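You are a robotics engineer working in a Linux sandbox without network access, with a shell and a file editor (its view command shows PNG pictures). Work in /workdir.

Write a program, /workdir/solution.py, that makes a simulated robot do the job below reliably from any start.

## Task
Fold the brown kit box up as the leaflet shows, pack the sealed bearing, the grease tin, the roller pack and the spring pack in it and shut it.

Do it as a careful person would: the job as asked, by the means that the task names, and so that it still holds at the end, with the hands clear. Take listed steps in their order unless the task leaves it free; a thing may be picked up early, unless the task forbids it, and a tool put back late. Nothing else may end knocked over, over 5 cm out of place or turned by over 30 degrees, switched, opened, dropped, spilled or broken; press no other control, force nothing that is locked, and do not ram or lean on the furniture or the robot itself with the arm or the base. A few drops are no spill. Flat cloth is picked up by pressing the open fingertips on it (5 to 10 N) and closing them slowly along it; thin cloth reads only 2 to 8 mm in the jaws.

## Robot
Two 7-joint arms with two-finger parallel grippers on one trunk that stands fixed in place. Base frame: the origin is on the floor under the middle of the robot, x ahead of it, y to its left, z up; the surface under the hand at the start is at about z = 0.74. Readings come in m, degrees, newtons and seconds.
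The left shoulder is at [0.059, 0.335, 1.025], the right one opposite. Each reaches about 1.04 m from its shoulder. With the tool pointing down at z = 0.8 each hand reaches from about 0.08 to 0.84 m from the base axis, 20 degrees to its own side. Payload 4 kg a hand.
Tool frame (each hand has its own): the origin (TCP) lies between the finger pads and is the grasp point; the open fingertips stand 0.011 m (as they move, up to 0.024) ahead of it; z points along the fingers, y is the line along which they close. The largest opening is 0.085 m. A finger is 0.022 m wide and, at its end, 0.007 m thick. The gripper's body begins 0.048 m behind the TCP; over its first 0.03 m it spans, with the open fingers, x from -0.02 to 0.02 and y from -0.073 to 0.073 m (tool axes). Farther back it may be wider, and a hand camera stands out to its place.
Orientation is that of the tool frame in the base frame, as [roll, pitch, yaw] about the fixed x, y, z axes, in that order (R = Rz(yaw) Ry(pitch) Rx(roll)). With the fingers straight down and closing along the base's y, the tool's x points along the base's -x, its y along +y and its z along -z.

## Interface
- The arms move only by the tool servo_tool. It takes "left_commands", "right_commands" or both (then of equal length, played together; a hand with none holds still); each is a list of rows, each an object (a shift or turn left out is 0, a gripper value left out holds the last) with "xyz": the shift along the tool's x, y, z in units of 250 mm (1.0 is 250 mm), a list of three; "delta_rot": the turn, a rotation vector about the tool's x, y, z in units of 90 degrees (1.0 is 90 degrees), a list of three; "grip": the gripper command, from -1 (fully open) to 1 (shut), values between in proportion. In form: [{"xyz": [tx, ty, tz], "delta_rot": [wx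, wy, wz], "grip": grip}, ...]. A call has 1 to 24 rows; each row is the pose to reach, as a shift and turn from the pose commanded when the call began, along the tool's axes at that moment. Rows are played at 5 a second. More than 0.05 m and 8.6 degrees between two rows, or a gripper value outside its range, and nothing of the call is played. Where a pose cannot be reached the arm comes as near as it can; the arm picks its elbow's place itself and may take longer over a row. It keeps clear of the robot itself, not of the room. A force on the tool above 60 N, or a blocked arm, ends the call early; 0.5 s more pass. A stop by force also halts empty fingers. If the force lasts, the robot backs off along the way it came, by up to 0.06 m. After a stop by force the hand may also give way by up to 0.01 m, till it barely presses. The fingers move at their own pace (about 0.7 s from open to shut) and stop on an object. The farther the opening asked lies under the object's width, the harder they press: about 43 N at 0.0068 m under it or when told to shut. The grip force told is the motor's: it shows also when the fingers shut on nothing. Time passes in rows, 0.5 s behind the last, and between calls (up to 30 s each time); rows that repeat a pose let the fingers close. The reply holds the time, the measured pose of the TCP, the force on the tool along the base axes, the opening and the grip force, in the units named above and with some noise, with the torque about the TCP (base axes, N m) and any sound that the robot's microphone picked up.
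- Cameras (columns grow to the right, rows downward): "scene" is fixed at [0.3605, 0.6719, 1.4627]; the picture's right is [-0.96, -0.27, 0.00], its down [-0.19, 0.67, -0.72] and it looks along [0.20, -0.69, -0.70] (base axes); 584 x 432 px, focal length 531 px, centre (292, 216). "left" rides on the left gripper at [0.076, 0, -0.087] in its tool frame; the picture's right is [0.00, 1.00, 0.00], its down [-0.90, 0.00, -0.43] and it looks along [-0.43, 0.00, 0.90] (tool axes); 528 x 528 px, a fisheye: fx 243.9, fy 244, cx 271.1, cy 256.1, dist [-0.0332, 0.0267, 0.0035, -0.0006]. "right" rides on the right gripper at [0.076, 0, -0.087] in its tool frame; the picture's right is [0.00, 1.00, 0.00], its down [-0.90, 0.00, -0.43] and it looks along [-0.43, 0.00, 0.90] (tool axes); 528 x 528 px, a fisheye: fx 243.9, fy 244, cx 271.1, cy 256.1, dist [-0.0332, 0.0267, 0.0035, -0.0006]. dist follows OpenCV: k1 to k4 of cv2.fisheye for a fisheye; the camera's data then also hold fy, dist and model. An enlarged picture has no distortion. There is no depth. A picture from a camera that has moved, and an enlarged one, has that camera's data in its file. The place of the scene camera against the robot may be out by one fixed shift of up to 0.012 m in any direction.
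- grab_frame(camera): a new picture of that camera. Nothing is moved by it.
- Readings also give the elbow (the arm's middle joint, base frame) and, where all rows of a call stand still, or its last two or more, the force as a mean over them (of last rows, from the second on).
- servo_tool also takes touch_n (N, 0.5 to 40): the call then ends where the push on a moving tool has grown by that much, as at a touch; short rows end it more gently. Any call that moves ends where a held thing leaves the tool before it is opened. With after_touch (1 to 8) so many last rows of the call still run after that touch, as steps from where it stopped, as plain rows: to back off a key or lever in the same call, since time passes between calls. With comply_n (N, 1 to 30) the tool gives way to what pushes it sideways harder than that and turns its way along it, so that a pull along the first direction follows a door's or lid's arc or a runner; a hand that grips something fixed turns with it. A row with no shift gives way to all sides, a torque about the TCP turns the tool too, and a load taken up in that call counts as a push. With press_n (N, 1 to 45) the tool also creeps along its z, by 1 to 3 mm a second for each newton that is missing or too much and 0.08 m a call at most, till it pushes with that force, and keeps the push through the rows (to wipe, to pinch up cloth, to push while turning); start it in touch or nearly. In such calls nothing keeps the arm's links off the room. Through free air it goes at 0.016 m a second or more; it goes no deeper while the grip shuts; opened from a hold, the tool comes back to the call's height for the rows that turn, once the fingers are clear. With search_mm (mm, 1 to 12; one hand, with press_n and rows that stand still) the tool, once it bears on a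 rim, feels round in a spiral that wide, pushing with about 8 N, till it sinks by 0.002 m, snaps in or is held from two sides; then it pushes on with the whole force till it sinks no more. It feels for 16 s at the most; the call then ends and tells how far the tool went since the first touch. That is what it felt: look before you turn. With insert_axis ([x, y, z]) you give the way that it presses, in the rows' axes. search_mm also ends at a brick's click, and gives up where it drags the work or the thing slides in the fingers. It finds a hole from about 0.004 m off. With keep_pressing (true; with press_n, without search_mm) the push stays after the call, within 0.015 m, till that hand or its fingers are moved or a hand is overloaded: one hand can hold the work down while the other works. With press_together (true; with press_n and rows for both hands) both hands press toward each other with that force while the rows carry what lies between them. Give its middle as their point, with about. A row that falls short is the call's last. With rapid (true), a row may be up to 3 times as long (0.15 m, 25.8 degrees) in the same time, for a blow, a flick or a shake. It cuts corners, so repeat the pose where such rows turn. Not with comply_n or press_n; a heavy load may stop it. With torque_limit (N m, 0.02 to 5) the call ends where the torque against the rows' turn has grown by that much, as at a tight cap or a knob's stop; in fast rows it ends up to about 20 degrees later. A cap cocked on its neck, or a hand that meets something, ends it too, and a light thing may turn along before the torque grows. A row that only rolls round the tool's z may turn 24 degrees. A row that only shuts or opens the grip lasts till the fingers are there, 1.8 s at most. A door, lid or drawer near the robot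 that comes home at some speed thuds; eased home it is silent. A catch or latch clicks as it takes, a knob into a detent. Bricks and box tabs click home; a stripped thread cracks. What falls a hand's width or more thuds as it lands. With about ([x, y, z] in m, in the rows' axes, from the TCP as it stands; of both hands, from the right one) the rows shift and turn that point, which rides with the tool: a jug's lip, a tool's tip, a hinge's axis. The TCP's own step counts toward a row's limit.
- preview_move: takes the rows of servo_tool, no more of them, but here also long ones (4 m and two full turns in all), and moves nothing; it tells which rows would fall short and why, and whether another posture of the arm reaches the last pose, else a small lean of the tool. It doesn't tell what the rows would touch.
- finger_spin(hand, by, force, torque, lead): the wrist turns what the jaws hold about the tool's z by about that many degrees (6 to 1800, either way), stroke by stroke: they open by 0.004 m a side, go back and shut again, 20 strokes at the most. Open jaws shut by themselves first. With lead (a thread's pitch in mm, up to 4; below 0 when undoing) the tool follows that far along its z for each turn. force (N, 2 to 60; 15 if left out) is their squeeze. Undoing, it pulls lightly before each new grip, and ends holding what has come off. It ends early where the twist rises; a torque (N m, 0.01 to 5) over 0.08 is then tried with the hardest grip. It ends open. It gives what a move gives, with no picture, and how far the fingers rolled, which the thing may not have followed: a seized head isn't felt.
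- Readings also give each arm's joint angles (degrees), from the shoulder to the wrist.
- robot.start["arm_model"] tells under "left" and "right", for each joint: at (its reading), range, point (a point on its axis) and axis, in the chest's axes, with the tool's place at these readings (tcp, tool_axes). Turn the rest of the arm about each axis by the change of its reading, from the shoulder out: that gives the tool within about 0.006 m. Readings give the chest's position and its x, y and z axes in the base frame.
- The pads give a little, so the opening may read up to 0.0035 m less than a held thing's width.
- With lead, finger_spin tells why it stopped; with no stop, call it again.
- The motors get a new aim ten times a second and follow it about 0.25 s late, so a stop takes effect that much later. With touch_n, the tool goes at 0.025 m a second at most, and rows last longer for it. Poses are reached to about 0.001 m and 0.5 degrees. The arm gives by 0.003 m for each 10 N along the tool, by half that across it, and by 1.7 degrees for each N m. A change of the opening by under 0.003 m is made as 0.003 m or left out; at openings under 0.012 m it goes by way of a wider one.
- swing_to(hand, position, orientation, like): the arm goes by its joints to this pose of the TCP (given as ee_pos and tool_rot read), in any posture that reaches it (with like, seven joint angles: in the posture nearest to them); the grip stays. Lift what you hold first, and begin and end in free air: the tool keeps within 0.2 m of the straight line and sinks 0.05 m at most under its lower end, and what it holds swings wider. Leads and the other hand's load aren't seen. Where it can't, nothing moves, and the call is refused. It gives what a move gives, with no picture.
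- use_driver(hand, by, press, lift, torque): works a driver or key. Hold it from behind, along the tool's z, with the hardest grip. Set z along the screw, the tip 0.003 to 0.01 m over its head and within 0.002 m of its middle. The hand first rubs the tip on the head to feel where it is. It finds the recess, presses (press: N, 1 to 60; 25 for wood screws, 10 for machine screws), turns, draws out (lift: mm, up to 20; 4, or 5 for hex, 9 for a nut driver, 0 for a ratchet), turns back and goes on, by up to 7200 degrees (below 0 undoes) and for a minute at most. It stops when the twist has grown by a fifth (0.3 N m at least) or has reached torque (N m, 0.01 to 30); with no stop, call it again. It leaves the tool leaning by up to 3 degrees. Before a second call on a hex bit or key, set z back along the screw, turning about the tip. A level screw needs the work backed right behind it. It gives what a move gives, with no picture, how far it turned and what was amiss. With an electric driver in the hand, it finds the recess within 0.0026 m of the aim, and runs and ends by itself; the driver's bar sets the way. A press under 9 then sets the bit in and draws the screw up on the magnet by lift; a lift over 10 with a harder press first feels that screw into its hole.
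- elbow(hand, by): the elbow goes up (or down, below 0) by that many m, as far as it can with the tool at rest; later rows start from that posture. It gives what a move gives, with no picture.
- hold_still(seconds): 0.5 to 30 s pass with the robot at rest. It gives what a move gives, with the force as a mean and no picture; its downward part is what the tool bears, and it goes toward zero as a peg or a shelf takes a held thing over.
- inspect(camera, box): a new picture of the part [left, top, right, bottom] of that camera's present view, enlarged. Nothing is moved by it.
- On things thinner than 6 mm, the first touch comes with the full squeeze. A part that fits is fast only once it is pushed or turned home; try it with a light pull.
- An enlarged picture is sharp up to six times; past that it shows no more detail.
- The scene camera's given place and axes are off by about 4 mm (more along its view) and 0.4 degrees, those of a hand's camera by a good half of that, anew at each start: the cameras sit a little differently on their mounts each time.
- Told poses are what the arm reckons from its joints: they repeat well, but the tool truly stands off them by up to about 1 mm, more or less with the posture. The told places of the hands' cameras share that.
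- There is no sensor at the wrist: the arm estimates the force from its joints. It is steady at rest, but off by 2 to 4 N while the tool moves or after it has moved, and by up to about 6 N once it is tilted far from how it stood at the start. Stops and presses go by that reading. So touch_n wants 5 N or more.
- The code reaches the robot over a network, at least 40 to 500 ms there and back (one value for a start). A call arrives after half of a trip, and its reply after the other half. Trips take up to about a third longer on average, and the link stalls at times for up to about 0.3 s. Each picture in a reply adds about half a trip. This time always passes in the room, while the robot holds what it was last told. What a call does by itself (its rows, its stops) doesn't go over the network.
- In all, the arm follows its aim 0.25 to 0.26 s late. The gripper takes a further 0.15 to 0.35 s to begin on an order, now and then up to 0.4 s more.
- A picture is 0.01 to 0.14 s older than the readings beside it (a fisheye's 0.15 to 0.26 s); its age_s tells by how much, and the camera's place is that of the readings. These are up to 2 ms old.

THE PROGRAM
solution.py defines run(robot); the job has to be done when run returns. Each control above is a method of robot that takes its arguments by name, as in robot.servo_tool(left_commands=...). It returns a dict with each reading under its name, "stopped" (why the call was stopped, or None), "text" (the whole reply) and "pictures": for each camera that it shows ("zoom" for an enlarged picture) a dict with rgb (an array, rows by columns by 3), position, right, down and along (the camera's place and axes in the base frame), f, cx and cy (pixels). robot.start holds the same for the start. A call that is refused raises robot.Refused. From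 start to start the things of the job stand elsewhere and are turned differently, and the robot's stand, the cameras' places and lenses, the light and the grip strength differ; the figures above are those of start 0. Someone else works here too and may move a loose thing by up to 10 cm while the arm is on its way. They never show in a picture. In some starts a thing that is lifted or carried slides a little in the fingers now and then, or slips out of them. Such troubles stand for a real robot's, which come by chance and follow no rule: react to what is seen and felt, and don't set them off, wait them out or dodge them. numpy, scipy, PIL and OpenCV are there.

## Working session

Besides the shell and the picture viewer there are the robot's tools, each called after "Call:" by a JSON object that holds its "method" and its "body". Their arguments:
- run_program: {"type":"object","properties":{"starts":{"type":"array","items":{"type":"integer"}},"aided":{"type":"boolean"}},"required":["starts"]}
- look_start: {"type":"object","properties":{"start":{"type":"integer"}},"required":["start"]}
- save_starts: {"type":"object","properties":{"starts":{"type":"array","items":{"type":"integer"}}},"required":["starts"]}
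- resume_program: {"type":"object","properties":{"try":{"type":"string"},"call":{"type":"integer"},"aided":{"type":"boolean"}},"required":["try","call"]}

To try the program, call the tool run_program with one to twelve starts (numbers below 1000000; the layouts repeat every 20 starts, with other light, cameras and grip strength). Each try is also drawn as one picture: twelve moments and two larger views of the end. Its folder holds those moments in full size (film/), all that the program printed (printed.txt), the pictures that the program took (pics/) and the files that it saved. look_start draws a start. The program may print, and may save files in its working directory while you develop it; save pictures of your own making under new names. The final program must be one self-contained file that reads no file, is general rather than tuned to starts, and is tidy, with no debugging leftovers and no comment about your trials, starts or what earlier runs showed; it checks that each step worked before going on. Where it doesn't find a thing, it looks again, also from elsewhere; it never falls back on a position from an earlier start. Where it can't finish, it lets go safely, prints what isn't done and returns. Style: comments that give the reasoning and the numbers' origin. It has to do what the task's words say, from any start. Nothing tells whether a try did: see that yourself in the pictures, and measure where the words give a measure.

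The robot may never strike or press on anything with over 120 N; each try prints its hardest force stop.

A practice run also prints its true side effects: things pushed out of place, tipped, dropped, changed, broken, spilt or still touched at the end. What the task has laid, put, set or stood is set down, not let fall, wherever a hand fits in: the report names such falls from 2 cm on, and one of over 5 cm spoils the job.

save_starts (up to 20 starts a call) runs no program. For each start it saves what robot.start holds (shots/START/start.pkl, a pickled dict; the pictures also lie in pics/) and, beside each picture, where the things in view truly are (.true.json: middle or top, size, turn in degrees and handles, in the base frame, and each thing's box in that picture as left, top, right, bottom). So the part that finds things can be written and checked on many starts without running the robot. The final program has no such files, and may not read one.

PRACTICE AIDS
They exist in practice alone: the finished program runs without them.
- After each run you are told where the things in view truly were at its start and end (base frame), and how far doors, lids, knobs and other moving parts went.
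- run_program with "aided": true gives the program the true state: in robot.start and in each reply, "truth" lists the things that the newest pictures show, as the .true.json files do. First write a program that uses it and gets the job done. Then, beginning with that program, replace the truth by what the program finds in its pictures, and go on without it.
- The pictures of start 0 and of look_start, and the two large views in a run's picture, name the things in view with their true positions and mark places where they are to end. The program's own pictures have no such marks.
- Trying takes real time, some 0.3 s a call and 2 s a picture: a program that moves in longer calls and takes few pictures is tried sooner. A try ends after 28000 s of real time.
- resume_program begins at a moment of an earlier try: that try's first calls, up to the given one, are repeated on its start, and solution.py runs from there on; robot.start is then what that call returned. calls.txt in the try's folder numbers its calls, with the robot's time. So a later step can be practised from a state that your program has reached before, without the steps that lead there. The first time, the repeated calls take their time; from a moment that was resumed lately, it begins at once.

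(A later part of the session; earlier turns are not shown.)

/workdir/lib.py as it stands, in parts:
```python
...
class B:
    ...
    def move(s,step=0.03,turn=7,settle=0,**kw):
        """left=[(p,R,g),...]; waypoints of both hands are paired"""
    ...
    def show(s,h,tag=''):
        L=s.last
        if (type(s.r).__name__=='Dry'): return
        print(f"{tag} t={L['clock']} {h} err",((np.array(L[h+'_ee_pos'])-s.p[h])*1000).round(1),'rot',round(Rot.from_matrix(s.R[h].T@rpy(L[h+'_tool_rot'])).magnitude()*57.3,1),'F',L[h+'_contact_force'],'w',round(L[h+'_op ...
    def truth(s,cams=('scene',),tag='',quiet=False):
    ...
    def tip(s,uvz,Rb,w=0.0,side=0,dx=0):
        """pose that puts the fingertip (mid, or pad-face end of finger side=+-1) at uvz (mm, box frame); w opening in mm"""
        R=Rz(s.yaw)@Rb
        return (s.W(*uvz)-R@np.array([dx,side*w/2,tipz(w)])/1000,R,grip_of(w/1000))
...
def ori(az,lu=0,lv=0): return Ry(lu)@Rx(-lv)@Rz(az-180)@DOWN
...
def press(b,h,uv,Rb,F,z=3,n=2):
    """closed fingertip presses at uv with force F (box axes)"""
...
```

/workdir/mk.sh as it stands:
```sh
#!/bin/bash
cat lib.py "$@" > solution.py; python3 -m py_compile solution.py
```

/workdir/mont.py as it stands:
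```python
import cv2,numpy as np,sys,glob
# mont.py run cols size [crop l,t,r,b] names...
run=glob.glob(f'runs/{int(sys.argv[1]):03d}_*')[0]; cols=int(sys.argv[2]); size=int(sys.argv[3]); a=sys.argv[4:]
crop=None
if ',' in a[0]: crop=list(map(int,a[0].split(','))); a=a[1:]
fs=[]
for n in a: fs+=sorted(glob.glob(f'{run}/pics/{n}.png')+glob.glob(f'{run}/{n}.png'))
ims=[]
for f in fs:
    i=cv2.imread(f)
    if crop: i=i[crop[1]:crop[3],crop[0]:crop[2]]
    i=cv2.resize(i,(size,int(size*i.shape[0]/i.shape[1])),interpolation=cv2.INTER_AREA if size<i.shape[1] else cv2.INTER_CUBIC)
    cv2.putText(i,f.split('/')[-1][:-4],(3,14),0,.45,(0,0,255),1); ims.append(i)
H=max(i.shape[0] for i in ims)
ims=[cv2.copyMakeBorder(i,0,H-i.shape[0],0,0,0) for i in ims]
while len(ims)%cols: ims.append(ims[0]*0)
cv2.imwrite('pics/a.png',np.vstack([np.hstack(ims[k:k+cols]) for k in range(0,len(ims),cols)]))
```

Call:
{"method": "resume_program", "body": {"try": "012_start10", "call": 83, "aided": true}}

```text
start 10: the program ran to its end; ended at 186 s after 39 calls; force stops 0; side effects: kit box is still touched; picture: runs/013_start10/film.png
truly, at the start (base frame, m): brown kit box middle [0.488, 0.03, 0.741], turned -170.0 degrees; sealed bearing middle [0.623, 0.344, 0.749], turned -6.0 degrees; brown kit box inside top [0.489, 0.029, 0.743], turned -170.0 degrees; grease tin middle [0.513, 0.323, 0.75], turned -162.0 degrees; roller pack middle [0.538, -0.351, 0.751], turned 155.0 degrees; spring pack middle [0.738, -0.27, 0.751], turned -7.0 degrees; brown kit box inner wall middle [0.459, 0.194, 0.741], turned to 0.0 degrees (shut 90.0, open 0.0); brown kit box wall top middle [0.464, 0.167, 0.741], turned to -0.0 degrees (shut 90.0, open 0.0); brown kit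 box front wall middle [0.469, 0.14, 0.741], turned to -0.0 degrees (shut 90.0, open 0.0); brown kit box left front ear middle [0.573, 0.16, 0.741], turned to -0.0 degrees (shut 90.0, open 0.0); brown kit box right front ear middle [0.364, 0.122, 0.741], turned to -0.0 degrees (shut 90.0, open 0.0); brown kit box right back ear middle [0.404, -0.097, 0.741], turned to 0.0 degrees (shut 90.0, open 0.0); brown kit box right lid wing middle [0.433, -0.204, 0.741], turned to 0.0 degrees (shut 90.0, open 0.0); brown kit box back wall middle [0.508, -0.079, 0.741], turned to -0.0 degrees (shut 90.0, open 0.0); brown kit box lid middle [0.527, -0.183, 0.741], turned to 0.0 degrees (shut 90.0, open 0.0); brown kit box left side middle [0.593, 0.049, 0.741], turned to 0.0 degrees (shut 90.0, open 0.0)
truly, at the end (base frame, m): brown kit box middle [0.489, 0.029, 0.741], turned -170.0 degrees; sealed bearing middle [0.623, 0.344, 0.749], turned -6.0 degrees; brown kit box inside top [0.489, 0.027, 0.743], turned -170.0 degrees; grease tin middle [0.513, 0.323, 0.75], turned -162.0 degrees; roller pack middle [0.538, -0.351, 0.751], turned 155.0 degrees; spring pack middle [0.738, -0.27, 0.751], turned -7.0 degrees; brown kit box back wall middle [0.509, -0.08, 0.741], turned to 0.1 degrees (shut 90.0, open 0.0); brown kit box left back ear middle [0.567, -0.04, 0.774], turned to 91.6 degrees (shut 90.0, open 0.0); brown kit box right back ear middle [0.441, -0.064, 0.774], turned to 91.5 degrees (shut 90.0, open 0.0); brown kit box left side middle [0.578, 0.045, 0.765], turned to 69.2 degrees (shut 90.0, open 0.0); brown kit box right side middle [0.4, 0.013, 0.765], turned to 69.8 degrees (shut 90.0, open 0.0); brown kit box left front ear middle [0.536, 0.122, 0.775],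 turned to 91.0 degrees (shut 90.0, open 0.0); brown kit box right front ear middle [0.413, 0.099, 0.775], turned to 91.3 degrees (shut 90.0, open 0.0); brown kit box front wall middle [0.469, 0.138, 0.741], turned to -0.0 degrees (shut 90.0, open 0.0); brown kit box wall top middle [0.464, 0.166, 0.742], turned to 9.3 degrees (shut 90.0, open 0.0); brown kit box inner wall middle [0.459, 0.192, 0.746], turned to -0.7 degrees (shut 90.0, open 0.0)
truly, parts that move: brown kit box inner wall turns from 90 (shut) to 0 (open) degrees: 0 at the start, -1.6 to 0 on the way, -0.7 at the end; brown kit box wall top turns from 90 (shut) to 0 (open) degrees: -0 at the start, -0 to 9.3 on the way, 9.3 at the end; brown kit box front wall turns from 90 (shut) to 0 (open) degrees: -0 at the start, -0 to -0 on the way, -0 at the end; brown kit box left front ear turns from 90 (shut) to 0 (open) degrees: -0 at the start, -1.5 to 168.7 on the way, 91 at the end; brown kit box right front ear turns from 90 (shut) to 0 (open) degrees: -0 at the start, -2.5 to 169.4 on the way, 91.3 at the end; brown kit box right back ear turns from 90 (shut) to 0 (open) degrees: 0 at the start, -2.5 to 169.7 on the way, 91.5 at the end; brown kit box right lid wing turns from 90 (shut) to 0 (open) degrees: 0 at the start, 0 to 0 on the way, 0 at the end; brown kit box back wall turns from 90 (shut) to 0 (open) degrees: -0 at the start, -0 to 0.1 on the way, 0.1 at the end
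  T  ([0.489, 0.031], 10.2, 0) Lb=92 Lf=91 Rb=92 Rf=91
press t=152.6 right err [ 3.1  4.8 12.1] rot 0.9 F [-0.3, 2.5, 20.9] w 0.0
pre t=156.0 left err [-0.4  6.5  2.3] rot 0.9 F [-0.3, 10.9, 7.0] w 85.6
lift t=159.1 left err [-0.1 -0.4  0.4] rot 0.2 F [3.6, 1.3, 0.3] w 85.1
  T  ([0.489, 0.03], 10.2, 0) I=-2 Lb=92 Lf=91 Ls=69 Rb=92 Rf=91 Rs=70 T=6
  T  ([0.489, 0.03], 10.2, 0) I=-2 Lb=92 Lf=91 Ls=69 Rb=92 Rf=91 Rs=70 T=6
up t=169.3 left err [-0.2  0.3  0.3] rot 0.2 F [2.0, 0.7, -0.7] w 0.0
  T  ([0.489, 0.029], 10.2, 0) Lb=92 Lf=91 Ls=69 Rb=92 Rf=91 Rs=70 T=9
  T  ([0.489, 0.029], 10.2, 0) Lb=92 Lf=91 Ls=69 Rb=92 Rf=91 Rs=70 T=9
82,85 t=172.5 left err [0.  0.1 0. ] rot 0.3 F [1.8, 1.4, -0.1] w 52.4
  T  ([0.489, 0.029], 10.2, 0) Lb=92 Lf=91 Ls=69 Rb=92 Rf=91 Rs=70 T=9
68,78 t=173.8 left err [ 0.6 -0.1  0.2] rot 0.2 F [0.8, 1.4, 1.8] w 52.4
  T  ([0.489, 0.029], 10.2, 0) Lb=92 Lf=91 Ls=69 Rb=92 Rf=91 Rs=70 T=9
57,66 t=175.2 left err [ 0.  -0.1  0.7] rot 0.3 F [2.3, -0.1, 0.0] w 52.4
  T  ([0.489, 0.029], 10.2, 0) Lb=92 Lf=91 Ls=69 Rb=92 Rf=91 Rs=70 T=9
50,52 t=176.4 left err [-0.2  0.1  0.6] rot 0.2 F [0.5, 1.6, -1.2] w 52.4
  T  ([0.489, 0.029], 10.2, 0) Lb=92 Lf=91 Ls=69 Rb=92 Rf=91 Rs=70 T=9
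51,40 t=177.7 left err [-0.1  0.2  0.1] rot 0.3 F [1.0, 1.7, 0.4] w 52.4
  T  ([0.489, 0.029], 10.2, 0) Lb=92 Lf=91 Ls=69 Rb=92 Rf=91 Rs=70 T=9
56,29 t=178.9 left err [-0.1  0.1  0.4] rot 0.3 F [1.6, 1.5, 1.7] w 52.4
  T  ([0.489, 0.029], 10.2, 0) Lb=92 Lf=91 Ls=69 Rb=92 Rf=91 Rs=70 T=9
pinch t=181.2 left err [ 0.2 -0.1  0.3] rot 0.3 F [0.9, 0.6, -0.7] w 10.3
  T  ([0.489, 0.029], 10.2, 0) Lb=92 Lf=91 Ls=69 Rb=92 Rf=91 Rs=70 T=9
pinch t=182.6 left err [ 0.1 -0.   0.5] rot 0.3 F [1.3, 2.2, -1.3] w 4.4
  T  ([0.489, 0.029], 10.2, 0) Lb=92 Lf=91 Ls=69 Rb=92 Rf=91 Rs=70 T=9
  T  ([0.489, 0.029], 10.2, 0) Lb=92 Lf=91 Ls=69 Rb=92 Rf=91 Rs=70 T=9
  T  ([0.489, 0.029], 10.2, 0) Lb=92 Lf=91 Ls=69 Rb=92 Rf=91 Rs=70 T=9
  T  ([0.489, 0.029], 10.2, 0) Lb=92 Lf=91 Ls=69 Rb=92 Rf=91 Rs=70 T=9
```

View /workdir/start0/pics/000_scene.png

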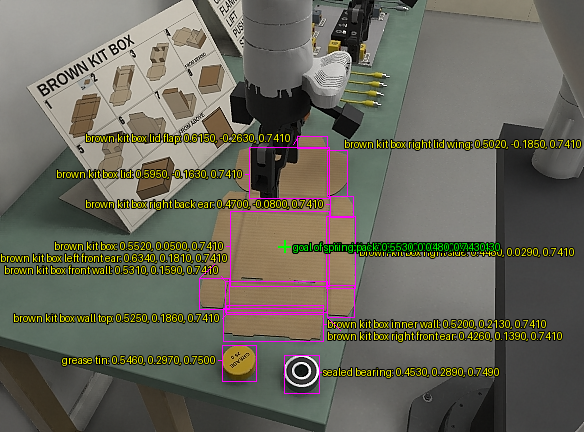

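```bash
cd /workdir && ls runs/013_start10/pics | head -40; ls runs/013_start10/film; python3 mont.py 13 3 500 'film/*'
```

```text
104_right.json
104_right.png
105_left.json
105_left.png
116_left.json
116_left.png
118_left.json
118_left.png
123_left.json
123_left.png
125_left.json
125_left.png
127_left.json
127_left.png
129_left.json
129_left.png
132_left.json
132_left.png
134_left.json
134_left.png
136_left.json
136_left.png
138_left.json
138_left.png
140_left.json
140_left.png
142_left.json
142_left.png
144_left.json
144_left.png
147_left.json
147_left.png
148_scene.json
148_scene.png
00_0s.png
01_23s.png
02_39s.png
03_54s.png
04_72s.png
05_83s.png
06_102s.png
07_115s.png
08_138s.png
09_156s.png
10_186s.png
11_186s.png
```

View /workdir/pics/a.png

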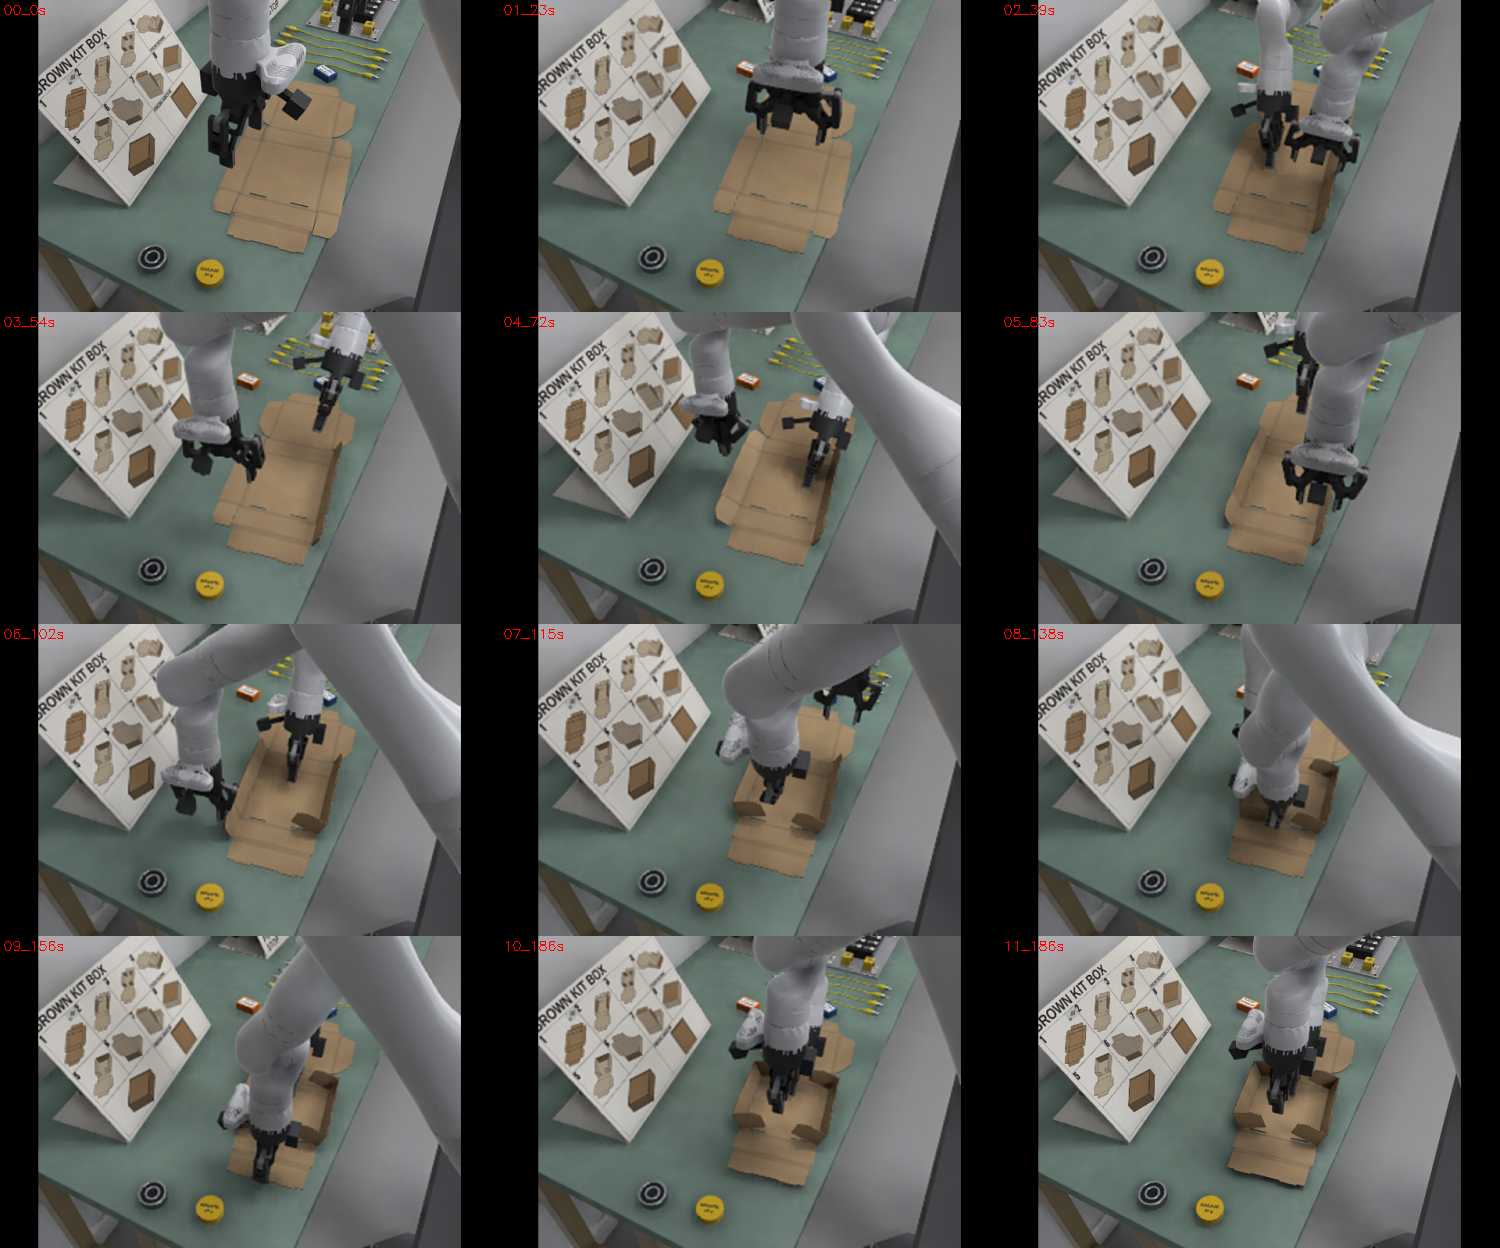

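```bash
cd /workdir && cat > e1.py <<'E'
def run(robot):
    b=B(robot); b.truth(['left'])
    Rh=ori(0,0,-25); Rl=ori(0,0,3)   # tool y=-v: outer finger is side -1
    b.move(left=[b.tip((0,196,110),Rl,85,-1)],right=[b.tip((0,-40,90),Rh)],step=0.045)
    press(b,'right',(0,-40),Rh,(0,3,22))
    b.move(left=[b.tip((0,196,6),Rl,85,-1)])
    b.move(left=[b.tip((0,196,-2),Rl,85,-1),b.tip((0,180,-3),Rl,85,-1)],settle=1,step=0.005); b.show('left','pre')
    for v,z in ((180,4),(179,8),(178,12),(177,16)):
        b.move(left=[b.tip((0,v,z),Rl,85,-1)],step=0.005); b.show('left',f'{v},{z}'); b.truth(['left'])
    R=ori(0,0,20)
    b.move(left=[b.tip((0,196,16),Rl,85,-1),b.tip((0,196,8),R,85,-1),b.tip((0,196,1),R,85,-1)],step=0.01); b.truth(['left'])
    for v,z in ((180,1),(176,10),(170,20),(160,30),(150,40),(138,50),(124,60),(110,68),(97,72)):
        b.move(left=[b.tip((0,v,z),R,85,-1)],step=0.005); b.show('left',f'{v},{z}'); b.truth(['left'])
E
./mk.sh tray.py e1.py
```

```text
(no output)
```

Call:
{"method": "resume_program", "body": {"try": "012_start10", "call": 83, "aided": true}}

```text
start 10: the program ran to its end; ended at 177 s after 36 calls; force stops 0; side effects: kit box is still touched; kit box inner is still touched; picture: runs/014_start10/film.png
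truly, at the start (base frame, m): brown kit box middle [0.488, 0.03, 0.741], turned -170.0 degrees; sealed bearing middle [0.623, 0.344, 0.749], turned -6.0 degrees; brown kit box inside top [0.489, 0.029, 0.743], turned -170.0 degrees; grease tin middle [0.513, 0.323, 0.75], turned -162.0 degrees; roller pack middle [0.538, -0.351, 0.751], turned 155.0 degrees; spring pack middle [0.738, -0.27, 0.751], turned -7.0 degrees; brown kit box inner wall middle [0.459, 0.194, 0.741], turned to 0.0 degrees (shut 90.0, open 0.0); brown kit box wall top middle [0.464, 0.167, 0.741], turned to -0.0 degrees (shut 90.0, open 0.0); brown kit box front wall middle [0.469, 0.14, 0.741], turned to -0.0 degrees (shut 90.0, open 0.0); brown kit box left front ear middle [0.573, 0.16, 0.741], turned to -0.0 degrees (shut 90.0, open 0.0); brown kit box right front ear middle [0.364, 0.122, 0.741], turned to -0.0 degrees (shut 90.0, open 0.0); brown kit box right back ear middle [0.404, -0.097, 0.741], turned to 0.0 degrees (shut 90.0, open 0.0); brown kit box right lid wing middle [0.433, -0.204, 0.741], turned to 0.0 degrees (shut 90.0, open 0.0); brown kit box back wall middle [0.508, -0.079, 0.741], turned to -0.0 degrees (shut 90.0, open 0.0); brown kit box lid middle [0.527, -0.183, 0.741], turned to 0.0 degrees (shut 90.0, open 0.0); brown kit box left side middle [0.593, 0.049, 0.741], turned to 0.0 degrees (shut 90.0, open 0.0)
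truly, at the end (base frame, m): brown kit box middle [0.49, 0.026, 0.741], turned -170.0 degrees; sealed bearing middle [0.623, 0.344, 0.749], turned -6.0 degrees; brown kit box inside top [0.49, 0.024, 0.743], turned -170.0 degrees; grease tin middle [0.513, 0.323, 0.75], turned -162.0 degrees; roller pack middle [0.538, -0.351, 0.751], turned 155.0 degrees; spring pack middle [0.738, -0.27, 0.751], turned -7.0 degrees; brown kit box inner wall middle [0.471, 0.13, 0.803], turned to 71.8 degrees (shut 90.0, open 0.0); brown kit box back wall middle [0.51, -0.083, 0.741], turned to 0.1 degrees (shut 90.0, open 0.0); brown kit box left back ear middle [0.568, -0.043, 0.774], turned to 91.6 degrees (shut 90.0, open 0.0); brown kit box right back ear middle [0.442, -0.067, 0.774], turned to 91.5 degrees (shut 90.0, open 0.0); brown kit box wall top middle [0.468, 0.144, 0.782], turned to 10.5 degrees (shut 90.0, open 0.0); brown kit box front wall middle [0.471, 0.127, 0.76], turned to 49.6 degrees (shut 90.0, open 0.0); brown kit box left front ear middle [0.537, 0.119, 0.775], turned to 91.0 degrees (shut 90.0, open 0.0); brown kit box right front ear middle [0.413, 0.096, 0.775], turned to 91.3 degrees (shut 90.0, open 0.0); brown kit box left side middle [0.579, 0.042, 0.765], turned to 69.2 degrees (shut 90.0, open 0.0); brown kit box right side middle [0.401, 0.01, 0.765], turned to 69.8 degrees (shut 90.0, open 0.0)
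truly, parts that move: brown kit box inner wall turns from 90 (shut) to 0 (open) degrees: 0 at the start, 0 to 75.2 on the way, 71.8 at the end; brown kit box wall top turns from 90 (shut) to 0 (open) degrees: -0 at the start, -0 to 12.8 on the way, 10.5 at the end; brown kit box front wall turns from 90 (shut) to 0 (open) degrees: -0 at the start, -0.2 to 49.6 on the way, 49.6 at the end; brown kit box left front ear turns from 90 (shut) to 0 (open) degrees: -0 at the start, -0 to 91.1 on the way, 91 at the end; brown kit box right front ear turns from 90 (shut) to 0 (open) degrees: -0 at the start, -0 to 91.3 on the way, 91.3 at the end; brown kit box right back ear turns from 90 (shut) to 0 (open) degrees: 0 at the start, 0 to 91.6 on the way, 91.5 at the end; brown kit box right lid wing turns from 90 (shut) to 0 (open) degrees: 0 at the start, 0 to 0 on the way, 0 at the end; brown kit box back wall turns from 90 (shut) to 0 (open) degrees: -0 at the start, -0 to 0.1 on the way, 0.1 at the end
  T  ([0.489, 0.031], 10.2, 0) Lb=92 Lf=91 Rb=92 Rf=91
press t=152.6 right err [ 2.9  4.6 12.4] rot 0.9 F [-0.1, 2.9, 21.6] w 0.0
pre t=156.8 left err [-0.4  8.3  2. ] rot 1.1 F [-2.4, 14.8, 6.9] w 85.6
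180,4 t=157.9 left err [-0.6  7.1 -1.2] rot 0.5 F [-0.9, 12.8, 1.2] w 85.6
  T  ([0.489, 0.029], 10.2, 0) Lb=92 Lf=91 Ls=69 Rb=92 Rf=91 Rs=70 T=2
179,8 t=158.9 left err [-0.8  8.7 -0.4] rot 0.8 F [0.7, 14.7, 1.5] w 85.6
  T  ([0.489, 0.029], 10.2, 0) I=4 Lb=92 Lf=91 Ls=69 Rb=92 Rf=91 Rs=70 T=4
178,12 t=159.9 left err [-0.7  8.6 -0.4] rot 0.8 F [-0.9, 15.0, 1.0] w 85.6
  T  ([0.489, 0.028], 10.2, 0) I=7 Lb=92 Lf=91 Ls=69 Rb=92 Rf=91 Rs=70 T=7
177,16 t=161.0 left err [-0.6  9.1 -0.6] rot 1.0 F [-2.1, 16.6, 2.1] w 85.6
  T  ([0.489, 0.028], 10.2, 0) I=10 Lb=92 Lf=91 Ls=69 Rb=92 Rf=91 Rs=70 T=9
  T  ([0.489, 0.028], 10.2, 0) Lb=92 Lf=91 Ls=69 Rb=92 Rf=91 Rs=70
180,1 t=164.8 left err [-0.4  7.6 -0.1] rot 0.8 F [-2.3, 13.6, 2.0] w 85.6
  T  ([0.489, 0.028], 10.2, 0) Lb=92 Lf=91 Ls=69 Rb=92 Rf=91 Rs=70
176,10 t=166.1 left err [-0.6  9.6 -0.5] rot 1.1 F [-1.5, 17.1, 1.1] w 85.6
  T  ([0.489, 0.027], 10.2, 0) I=6 Lb=92 Lf=91 Ls=69 Rb=92 Rf=91 Rs=70 T=6
170,20 t=167.5 left err [-0.7 11.5  1.2] rot 1.7 F [-3.4, 20.4, 5.3] w 85.6
  T  ([0.49, 0.026], 10.2, 0) I=14 Lb=92 Lf=91 Ls=69 Rb=92 Rf=91 Rs=70 T=13
160,30 t=169.2 left err [-0.9  9.3  6.4] rot 2.1 F [-6.0, 16.6, 14.5] w 85.6
  T  ([0.49, 0.026], 10.2, 0) I=46 Lb=92 Lf=91 Ls=69 Rb=92 Rf=91 Rs=70 T=6
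150,40 t=170.6 left err [0.5 0.5 0.5] rot 0.2 F [2.1, 4.9, 0.4] w 85.1
  T  ([0.49, 0.026], 10.2, 0) F=2 I=67 Lb=92 Lf=91 Ls=69 Rb=92 Rf=91 Rs=70 T=9
138,50 t=172.3 left err [0.3 1.1 0.4] rot 0.1 F [-0.2, 4.4, -0.9] w 85.1
  T  ([0.49, 0.026], 10.2, 0) F=11 I=71 Lb=92 Lf=91 Ls=69 Rb=92 Rf=91 Rs=70 T=11
124,60 t=173.9 left err [0.4 0.4 0.2] rot 0.1 F [-1.0, 3.2, 0.6] w 85.1
  T  ([0.49, 0.026], 10.2, 0) F=24 I=75 Lb=92 Lf=91 Ls=69 Rb=92 Rf=91 Rs=70 T=12
110,68 t=175.6 left err [ 0.7 -0.7  1.2] rot 0.2 F [1.3, 3.1, -0.7] w 85.1
  T  ([0.49, 0.026], 10.2, 0) F=39 I=73 Lb=92 Lf=91 Ls=69 Rb=92 Rf=91 Rs=70 T=11
97,72 t=177.0 left err [0.4 0.  0.9] rot 0.1 F [-1.0, 4.0, -0.2] w 85.1
  T  ([0.49, 0.026], 10.2, 0) F=50 I=72 Lb=92 Lf=91 Ls=69 Rb=92 Rf=91 Rs=70 T=10
```

```bash
cd /workdir && tail -3 runs/014_start10/calls.txt
cat > e1.py <<'E'
def run(robot):
    b=B(robot); b.truth(['left'])
    R0=ori(0,0,20)
    b.move(left=[b.tip((0,v,z),R0,85,-1) for v,z in ((124,60),(150,45),(180,45))],step=0.01); b.truth(['left'])
    R=ori(0)
    P=lambda v,z,w=52: b.tip((0,v,z),R,w,1)
    b.move(left=[b.tip((0,180,90),R0,85,-1),P(185,90),P(185,45)]); b.truth(['left'])
    for v,z in ((160,48),(135,55),(105,67),(80,69),(62,63),(54,52),(53,40),(57,29)):
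        b.move(left=[P(v,z)],step=0.008); b.show('left',f'{v},{z}'); b.truth(['left'])
    for v,z,w in ((62,25,36),(68,22,24),(74,22,16),(78,22,10),(80,22,4)):
        b.move(left=[P(v,z,w)],step=0.004,settle=2); b.show('left','pinch'); b.truth(['left'])
    b.move(left=[P(68,22,30)],settle=3); b.truth(['left'])
    b.move(left=[P(68,100,30)]); b.truth(['left'])
E
./mk.sh tray.py e1.py
```

```text
117 175.7 s grab_frame
118 177.0 s servo_tool
119 177.2 s grab_frame
```

Call:
{"method": "resume_program", "body": {"try": "014_start10", "call": 119, "aided": true}}

```text
start 10: the program crashed; ended at 206 s after 34 calls; force stops 0; side effects: kit box is still touched; kit box inner is still touched; picture: runs/015_start10/film.png
truly, at the start (base frame, m): brown kit box middle [0.488, 0.03, 0.741], turned -170.0 degrees; sealed bearing middle [0.623, 0.344, 0.749], turned -6.0 degrees; brown kit box inside top [0.489, 0.029, 0.743], turned -170.0 degrees; grease tin middle [0.513, 0.323, 0.75], turned -162.0 degrees; roller pack middle [0.538, -0.351, 0.751], turned 155.0 degrees; spring pack middle [0.738, -0.27, 0.751], turned -7.0 degrees; brown kit box inner wall middle [0.459, 0.194, 0.741], turned to 0.0 degrees (shut 90.0, open 0.0); brown kit box wall top middle [0.464, 0.167, 0.741], turned to -0.0 degrees (shut 90.0, open 0.0); brown kit box front wall middle [0.469, 0.14, 0.741], turned to -0.0 degrees (shut 90.0, open 0.0); brown kit box left front ear middle [0.573, 0.16, 0.741], turned to -0.0 degrees (shut 90.0, open 0.0); brown kit box right front ear middle [0.364, 0.122, 0.741], turned to -0.0 degrees (shut 90.0, open 0.0); brown kit box right back ear middle [0.404, -0.097, 0.741], turned to 0.0 degrees (shut 90.0, open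 0.0); brown kit box right lid wing middle [0.433, -0.204, 0.741], turned to 0.0 degrees (shut 90.0, open 0.0); brown kit box back wall middle [0.508, -0.079, 0.741], turned to -0.0 degrees (shut 90.0, open 0.0); brown kit box lid middle [0.527, -0.183, 0.741], turned to 0.0 degrees (shut 90.0, open 0.0); brown kit box left side middle [0.593, 0.049, 0.741], turned to 0.0 degrees (shut 90.0, open 0.0)
truly, at the end (base frame, m): brown kit box middle [0.49, 0.026, 0.741], turned -170.0 degrees; sealed bearing middle [0.623, 0.344, 0.749], turned -6.0 degrees; brown kit box inside top [0.49, 0.025, 0.743], turned -170.0 degrees; grease tin middle [0.513, 0.323, 0.75], turned -162.0 degrees; roller pack middle [0.538, -0.351, 0.751], turned 155.0 degrees; spring pack middle [0.738, -0.27, 0.751], turned -7.0 degrees; brown kit box inner wall middle [0.471, 0.127, 0.813], turned to 49.7 degrees (shut 90.0, open 0.0); brown kit box back wall middle [0.51, -0.083, 0.742], turned to 0.2 degrees (shut 90.0, open 0.0); brown kit box wall top middle [0.47, 0.136, 0.788], turned to 2.2 degrees (shut 90.0, open 0.0); brown kit box left back ear middle [0.568, -0.043, 0.774], turned to 91.5 degrees (shut 90.0, open 0.0); brown kit box right back ear middle [0.442, -0.066, 0.774], turned to 91.5 degrees (shut 90.0, open 0.0); brown kit box front wall middle [0.472, 0.123, 0.763], turned to 62.1 degrees (shut 90.0, open 0.0); brown kit box right front ear middle [0.414, 0.096, 0.774], turned to 91.4 degrees (shut 90.0, open 0.0); brown kit box left front ear middle [0.536, 0.119, 0.775], turned to 91.1 degrees (shut 90.0, open 0.0); brown kit box left side middle [0.578, 0.042, 0.765], turned to 70.1 degrees (shut 90.0, open 0.0); brown kit box right side middle [0.402, 0.01, 0.765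], turned to 70.2 degrees (shut 90.0, open 0.0)
truly, parts that move: brown kit box inner wall turns from 90 (shut) to 0 (open) degrees: 0 at the start, 0 to 79.8 on the way, 49.7 at the end; brown kit box wall top turns from 90 (shut) to 0 (open) degrees: -0 at the start, -0 to 12.8 on the way, 2.2 at the end; brown kit box front wall turns from 90 (shut) to 0 (open) degrees: -0 at the start, -0.2 to 93.7 on the way, 62.1 at the end; brown kit box left front ear turns from 90 (shut) to 0 (open) degrees: -0 at the start, -0 to 106.8 on the way, 91.1 at the end; brown kit box right front ear turns from 90 (shut) to 0 (open) degrees: -0 at the start, -0 to 106 on the way, 91.4 at the end; brown kit box right back ear turns from 90 (shut) to 0 (open) degrees: 0 at the start, 0 to 91.6 on the way, 91.5 at the end; brown kit box right lid wing turns from 90 (shut) to 0 (open) degrees: 0 at the start, 0 to 0 on the way, 0 at the end; brown kit box back wall turns from 90 (shut) to 0 (open) degrees: -0 at the start, -0 to 0.2 on the way, 0.2 at the end
10.2, 0) F=37 I=65 Lb=92 Lf=91 Ls=69 Rb=92 Rf=91 Rs=70 T=7
105,67 t=187.7 left err [-0.5 -0.1 -0.1] rot 0.3 F [2.3, 3.5, 0.6] w 51.9
  T  ([0.49, 0.026], 10.2, 0) F=61 I=64 Lb=92 Lf=91 Ls=69 Rb=92 Rf=91 Rs=70 T=8
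80,69 t=189.3 left err [-0.6 -0.   0. ] rot 0.3 F [-0.2, 1.2, 0.6] w 52.4
  T  ([0.49, 0.026], 10.2, 0) F=82 I=57 Lb=92 Lf=91 Ls=69 Rb=92 Rf=91 Rs=70 T=6
62,63 t=190.8 left err [-0.  -0.5  1.3] rot 0.1 F [2.5, 0.8, 3.3] w 53.2
  T  ([0.49, 0.026], 10.2, 0) F=94 I=57 Lb=92 Lf=105 Ls=70 Rb=92 Rf=104 Rs=71 T=6
54,52 t=192.0 left err [ 0.4 -2.7  3.4] rot 0.5 F [-0.5, -2.1, 6.9] w 54.8
  T  ([0.49, 0.026], 10.2, 0) F=93 I=65 Lb=92 Lf=106 Ls=72 Rb=92 Rf=106 Rs=72 T=6
53,40 t=193.8 left err [ 0.5 -2.1  3. ] rot 0.4 F [1.4, -1.2, 5.7] w 56.8
  T  ([0.49, 0.026], 10.2, 0) F=84 I=72 Lb=92 Lf=96 Ls=72 Rb=92 Rf=95 Rs=72 T=8
57,29 t=195.0 left err [ 0.7 -4.1  4.4] rot 0.8 F [2.2, -2.1, 7.8] w 58.3
  T  ([0.49, 0.026], 10.2, 0) F=80 I=74 Lb=92 Lf=91 Ls=72 Rb=92 Rf=90 Rs=72 T=8
pinch t=196.7 left err [ 1.1 -3.5  4.9] rot 0.5 F [2.3, -0.7, 9.2] w 43.1
  T  ([0.49, 0.026], 10.2, 0) F=88 I=73 Lb=92 Lf=100 Ls=73 Rb=92 Rf=99 Rs=73 T=6
pinch t=198.1 left err [ 1.  -3.1  6.7] rot 0.4 F [1.0, 0.1, 14.1] w 42.9
  T  ([0.49, 0.026], 10.2, 0) F=87 I=76 Lb=92 Lf=99 Ls=73 Rb=92 Rf=98 Rs=73 T=4
pinch t=199.5 left err [ 1.1 -3.5  6.2] rot 0.4 F [0.2, -0.5, 13.6] w 42.5
  T  ([0.49, 0.026], 10.2, 0) F=86 I=77 Lb=92 Lf=97 Ls=73 Rb=92 Rf=96 Rs=74 T=4
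pinch t=201.0 left err [ 1.3 -3.3  6. ] rot 0.4 F [-0.2, -0.6, 13.1] w 42.5
  T  ([0.49, 0.026], 10.2, 0) F=84 I=79 Lb=92 Lf=96 Ls=73 Rb=92 Rf=95 Rs=74 T=4
pinch t=202.4 left err [ 1.1 -1.9  6. ] rot 0.3 F [0.3, 0.9, 12.3] w 42.5
  T  ([0.49, 0.026], 10.2, 0) F=84 I=79 Lb=92 Lf=96 Ls=74 Rb=92 Rf=94 Rs=74 T=4
  T  ([0.49, 0.026], 10.2, 0) F=83 I=80 Lb=92 Lf=95 Ls=74 Rb=92 Rf=94 Rs=74 T=4
STOP stopped in row 3 (left hand): the held thing left the tool; the commanded pose is now the measured one
Traceback (most recent call last):
  File "solution.py", line 212, in run
    b.move(left=[P(68,100,30)]); b.truth(['left'])
    ~~~~~~^^^^^^^^^^^^^^^^^^^^^
  File "solution.py", line 63, in move
    if 'touch_n' not in kw: raise RuntimeError('stopped')
                            ^^^^^^^^^^^^^^^^^^^^^^^^^^^^^
RuntimeError: stopped
```

```bash
cd /workdir && head -12 runs/015_start10/printed.txt; ls runs/015_start10/pics/*png | tail -18 | xargs -n1 basename | tr '\n' ' '; python3 mont.py 15 4 400 64,128,464,528 '1[2-5]?_left'
```

```text
  T  ([0.49, 0.026], 10.2, 0) F=50 I=72 Lb=92 Lf=91 Ls=69 Rb=92 Rf=91 Rs=70 T=10
  T  ([0.49, 0.026], 10.2, 0) F=22 I=41 Lb=92 Lf=91 Ls=69 Rb=92 Rf=91 Rs=70
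  T  ([0.49, 0.026], 10.2, 0) F=22 I=41 Lb=92 Lf=91 Ls=69 Rb=92 Rf=91 Rs=70
160,48 t=184.2 left err [-0.2 -0.5 -0.6] rot 0.3 F [0.8, 2.2, 0.9] w 51.9
  T  ([0.49, 0.026], 10.2, 0) F=26 I=52 Lb=92 Lf=91 Ls=69 Rb=92 Rf=91 Rs=70 T=3
135,55 t=185.8 left err [-0.3 -0.1  0. ] rot 0.4 F [1.0, 2.3, 3.0] w 51.9
  T  ([0.49, 0.026], 10.2, 0) F=37 I=65 Lb=92 Lf=91 Ls=69 Rb=92 Rf=91 Rs=70 T=7
105,67 t=187.7 left err [-0.5 -0.1 -0.1] rot 0.3 F [2.3, 3.5, 0.6] w 51.9
  T  ([0.49, 0.026], 10.2, 0) F=61 I=64 Lb=92 Lf=91 Ls=69 Rb=92 Rf=91 Rs=70 T=8
80,69 t=189.3 left err [-0.6 -0.   0. ] rot 0.3 F [-0.2, 1.2, 0.6] w 52.4
  T  ([0.49, 0.026], 10.2, 0) F=82 I=57 Lb=92 Lf=91 Ls=69 Rb=92 Rf=91 Rs=70 T=6
62,63 t=190.8 left err [-0.  -0.5  1.3] rot 0.1 F [2.5, 0.8, 3.3] w 53.2
145_left.png 146_left.png 149_left.png 151_left.png 153_left.png 155_left.png 157_left.png 159_left.png 162_left.png 164_left.png 166_left.png 168_left.png 170_left.png 172_left.png 174_left.png 177_left.png 179_left.png 181_left.png 
```

View /workdir/pics/a.png

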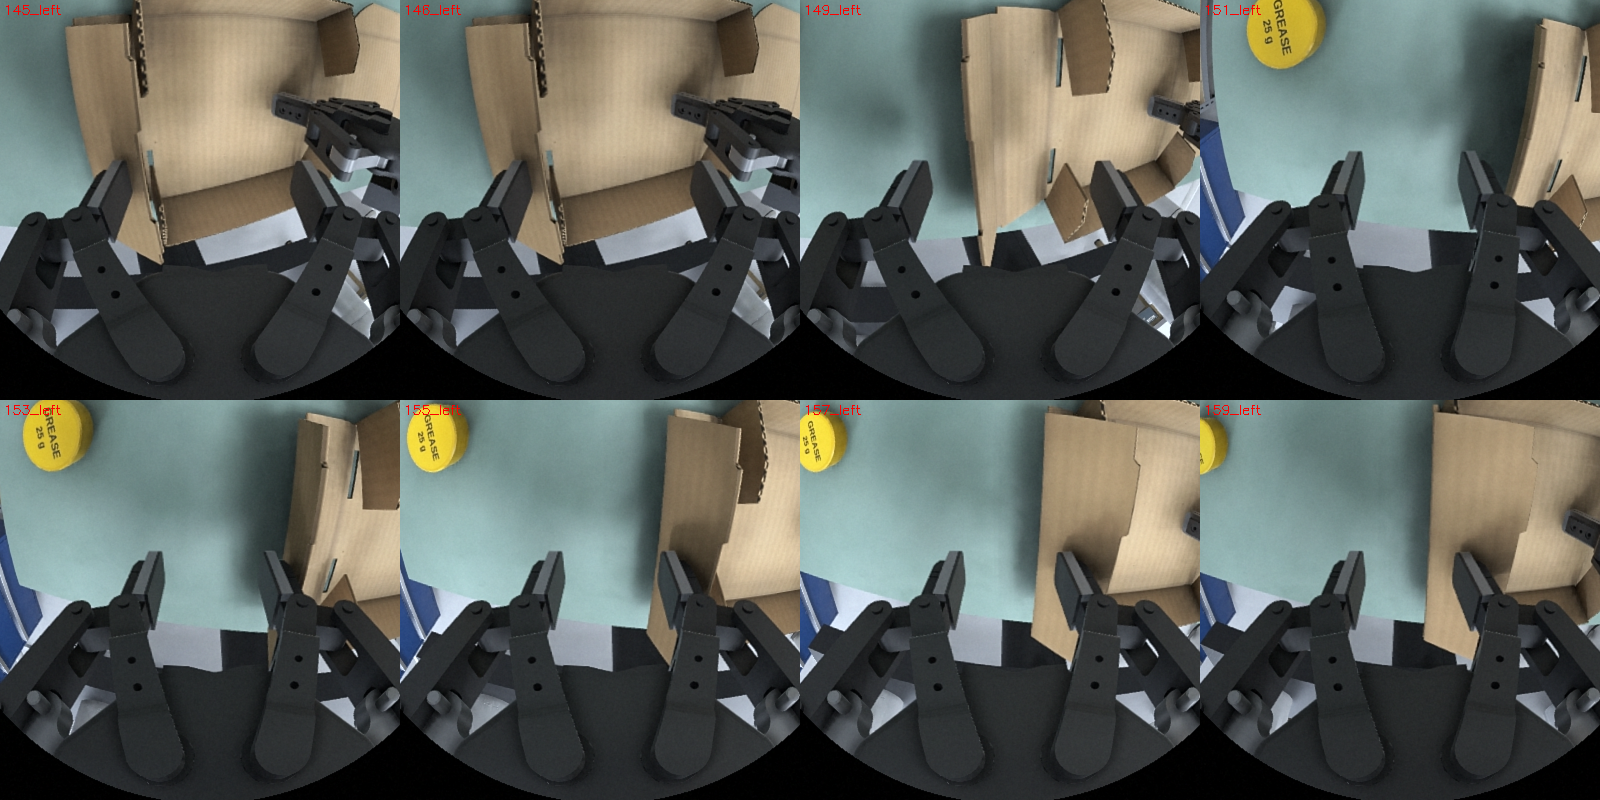

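```bash
cd /workdir && python3 mont.py 15 4 400 64,0,464,400 '16[2468]_left' '17[0279]_left'
```

```text
(no output)
```

View /workdir/pics/a.png

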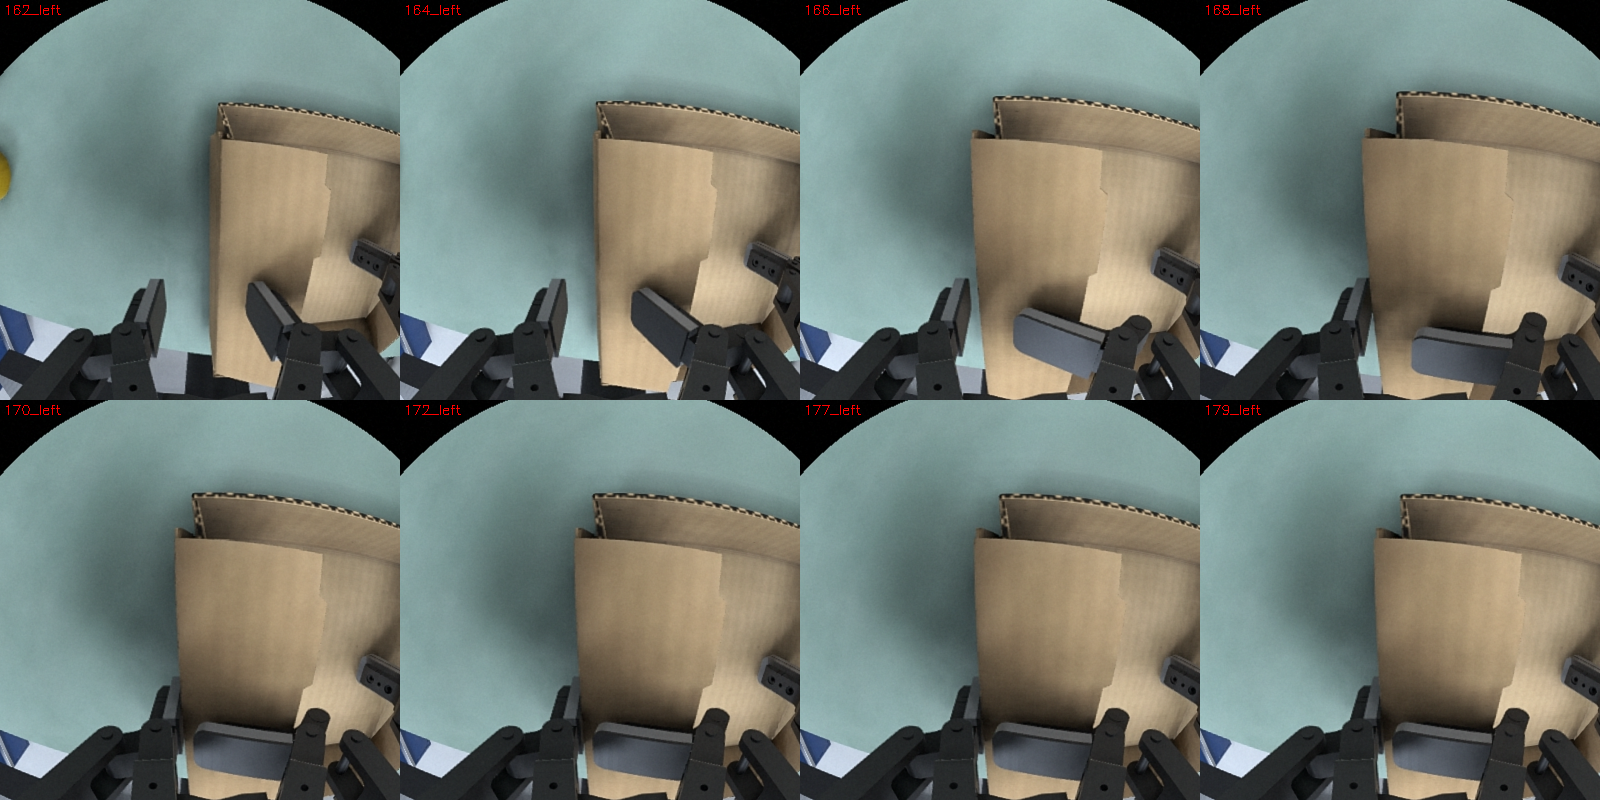

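```bash
cd /workdir
cat > e1.py <<'E'
def span(b,pi,po):
    """pad-face ends of the inner and outer finger at (v,z)"""
    d=np.array(po,float)-pi; w=np.hypot(*d); lean=math.degrees(math.atan2(-d[1],d[0]))
    return b.tip((0,po[0],po[1]),ori(0,0,lean),min(w,85),-1)
def run(robot):
    b=B(robot); b.truth(['left'])
    R0=ori(0,0,20)
    b.move(left=[b.tip((0,v,z),R0,85,-1) for v,z in ((124,60),(150,45),(180,45))],step=0.01); b.truth(['left'])
    R=ori(0)
    C=lambda v,z: b.tip((0,v,z),R,0)
    b.move(left=[b.tip((0,180,100),R0,85,-1),C(185,100),C(185,45)]); b.truth(['left'])
    for v,z in ((135,55),(105,67),(80,69),(62,66),(50,58),(48,48),(50,38),(54,30)):
        b.move(left=[C(v,z)],step=0.008); b.show('left',f'{v},{z}'); b.truth(['left'])
    b.move(left=[C(48,50),C(62,68),C(90,80),C(125,80),C(140,110)],step=0.015); b.truth(['left'])
    b.move(left=[span(b,(100,125),(155,60))]); b.move(left=[span(b,(85,90),(140,25))]); b.truth(['left'])
    for pi,po in (((33,90),(88,25)),((38,68),(88,25)),((44,55),(88,25)),((47,42),(88,22)),((52,31),(88,20)),((61,21),(88,18)),((70,17),(88,16)),((78,15),(88,15)),((81,15),(86,15))):
        b.move(left=[span(b,pi,po)],step=0.008,settle=2); b.show('left',f'{pi}'); b.truth(['left'])
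    b.move(left=[span(b,(68,15),(98,15))],settle=3); b.truth(['left'])
    b.move(left=[span(b,(68,100),(98,100))]); b.truth(['left'])
E
./mk.sh tray.py e1.py
```

```text
(no output)
```

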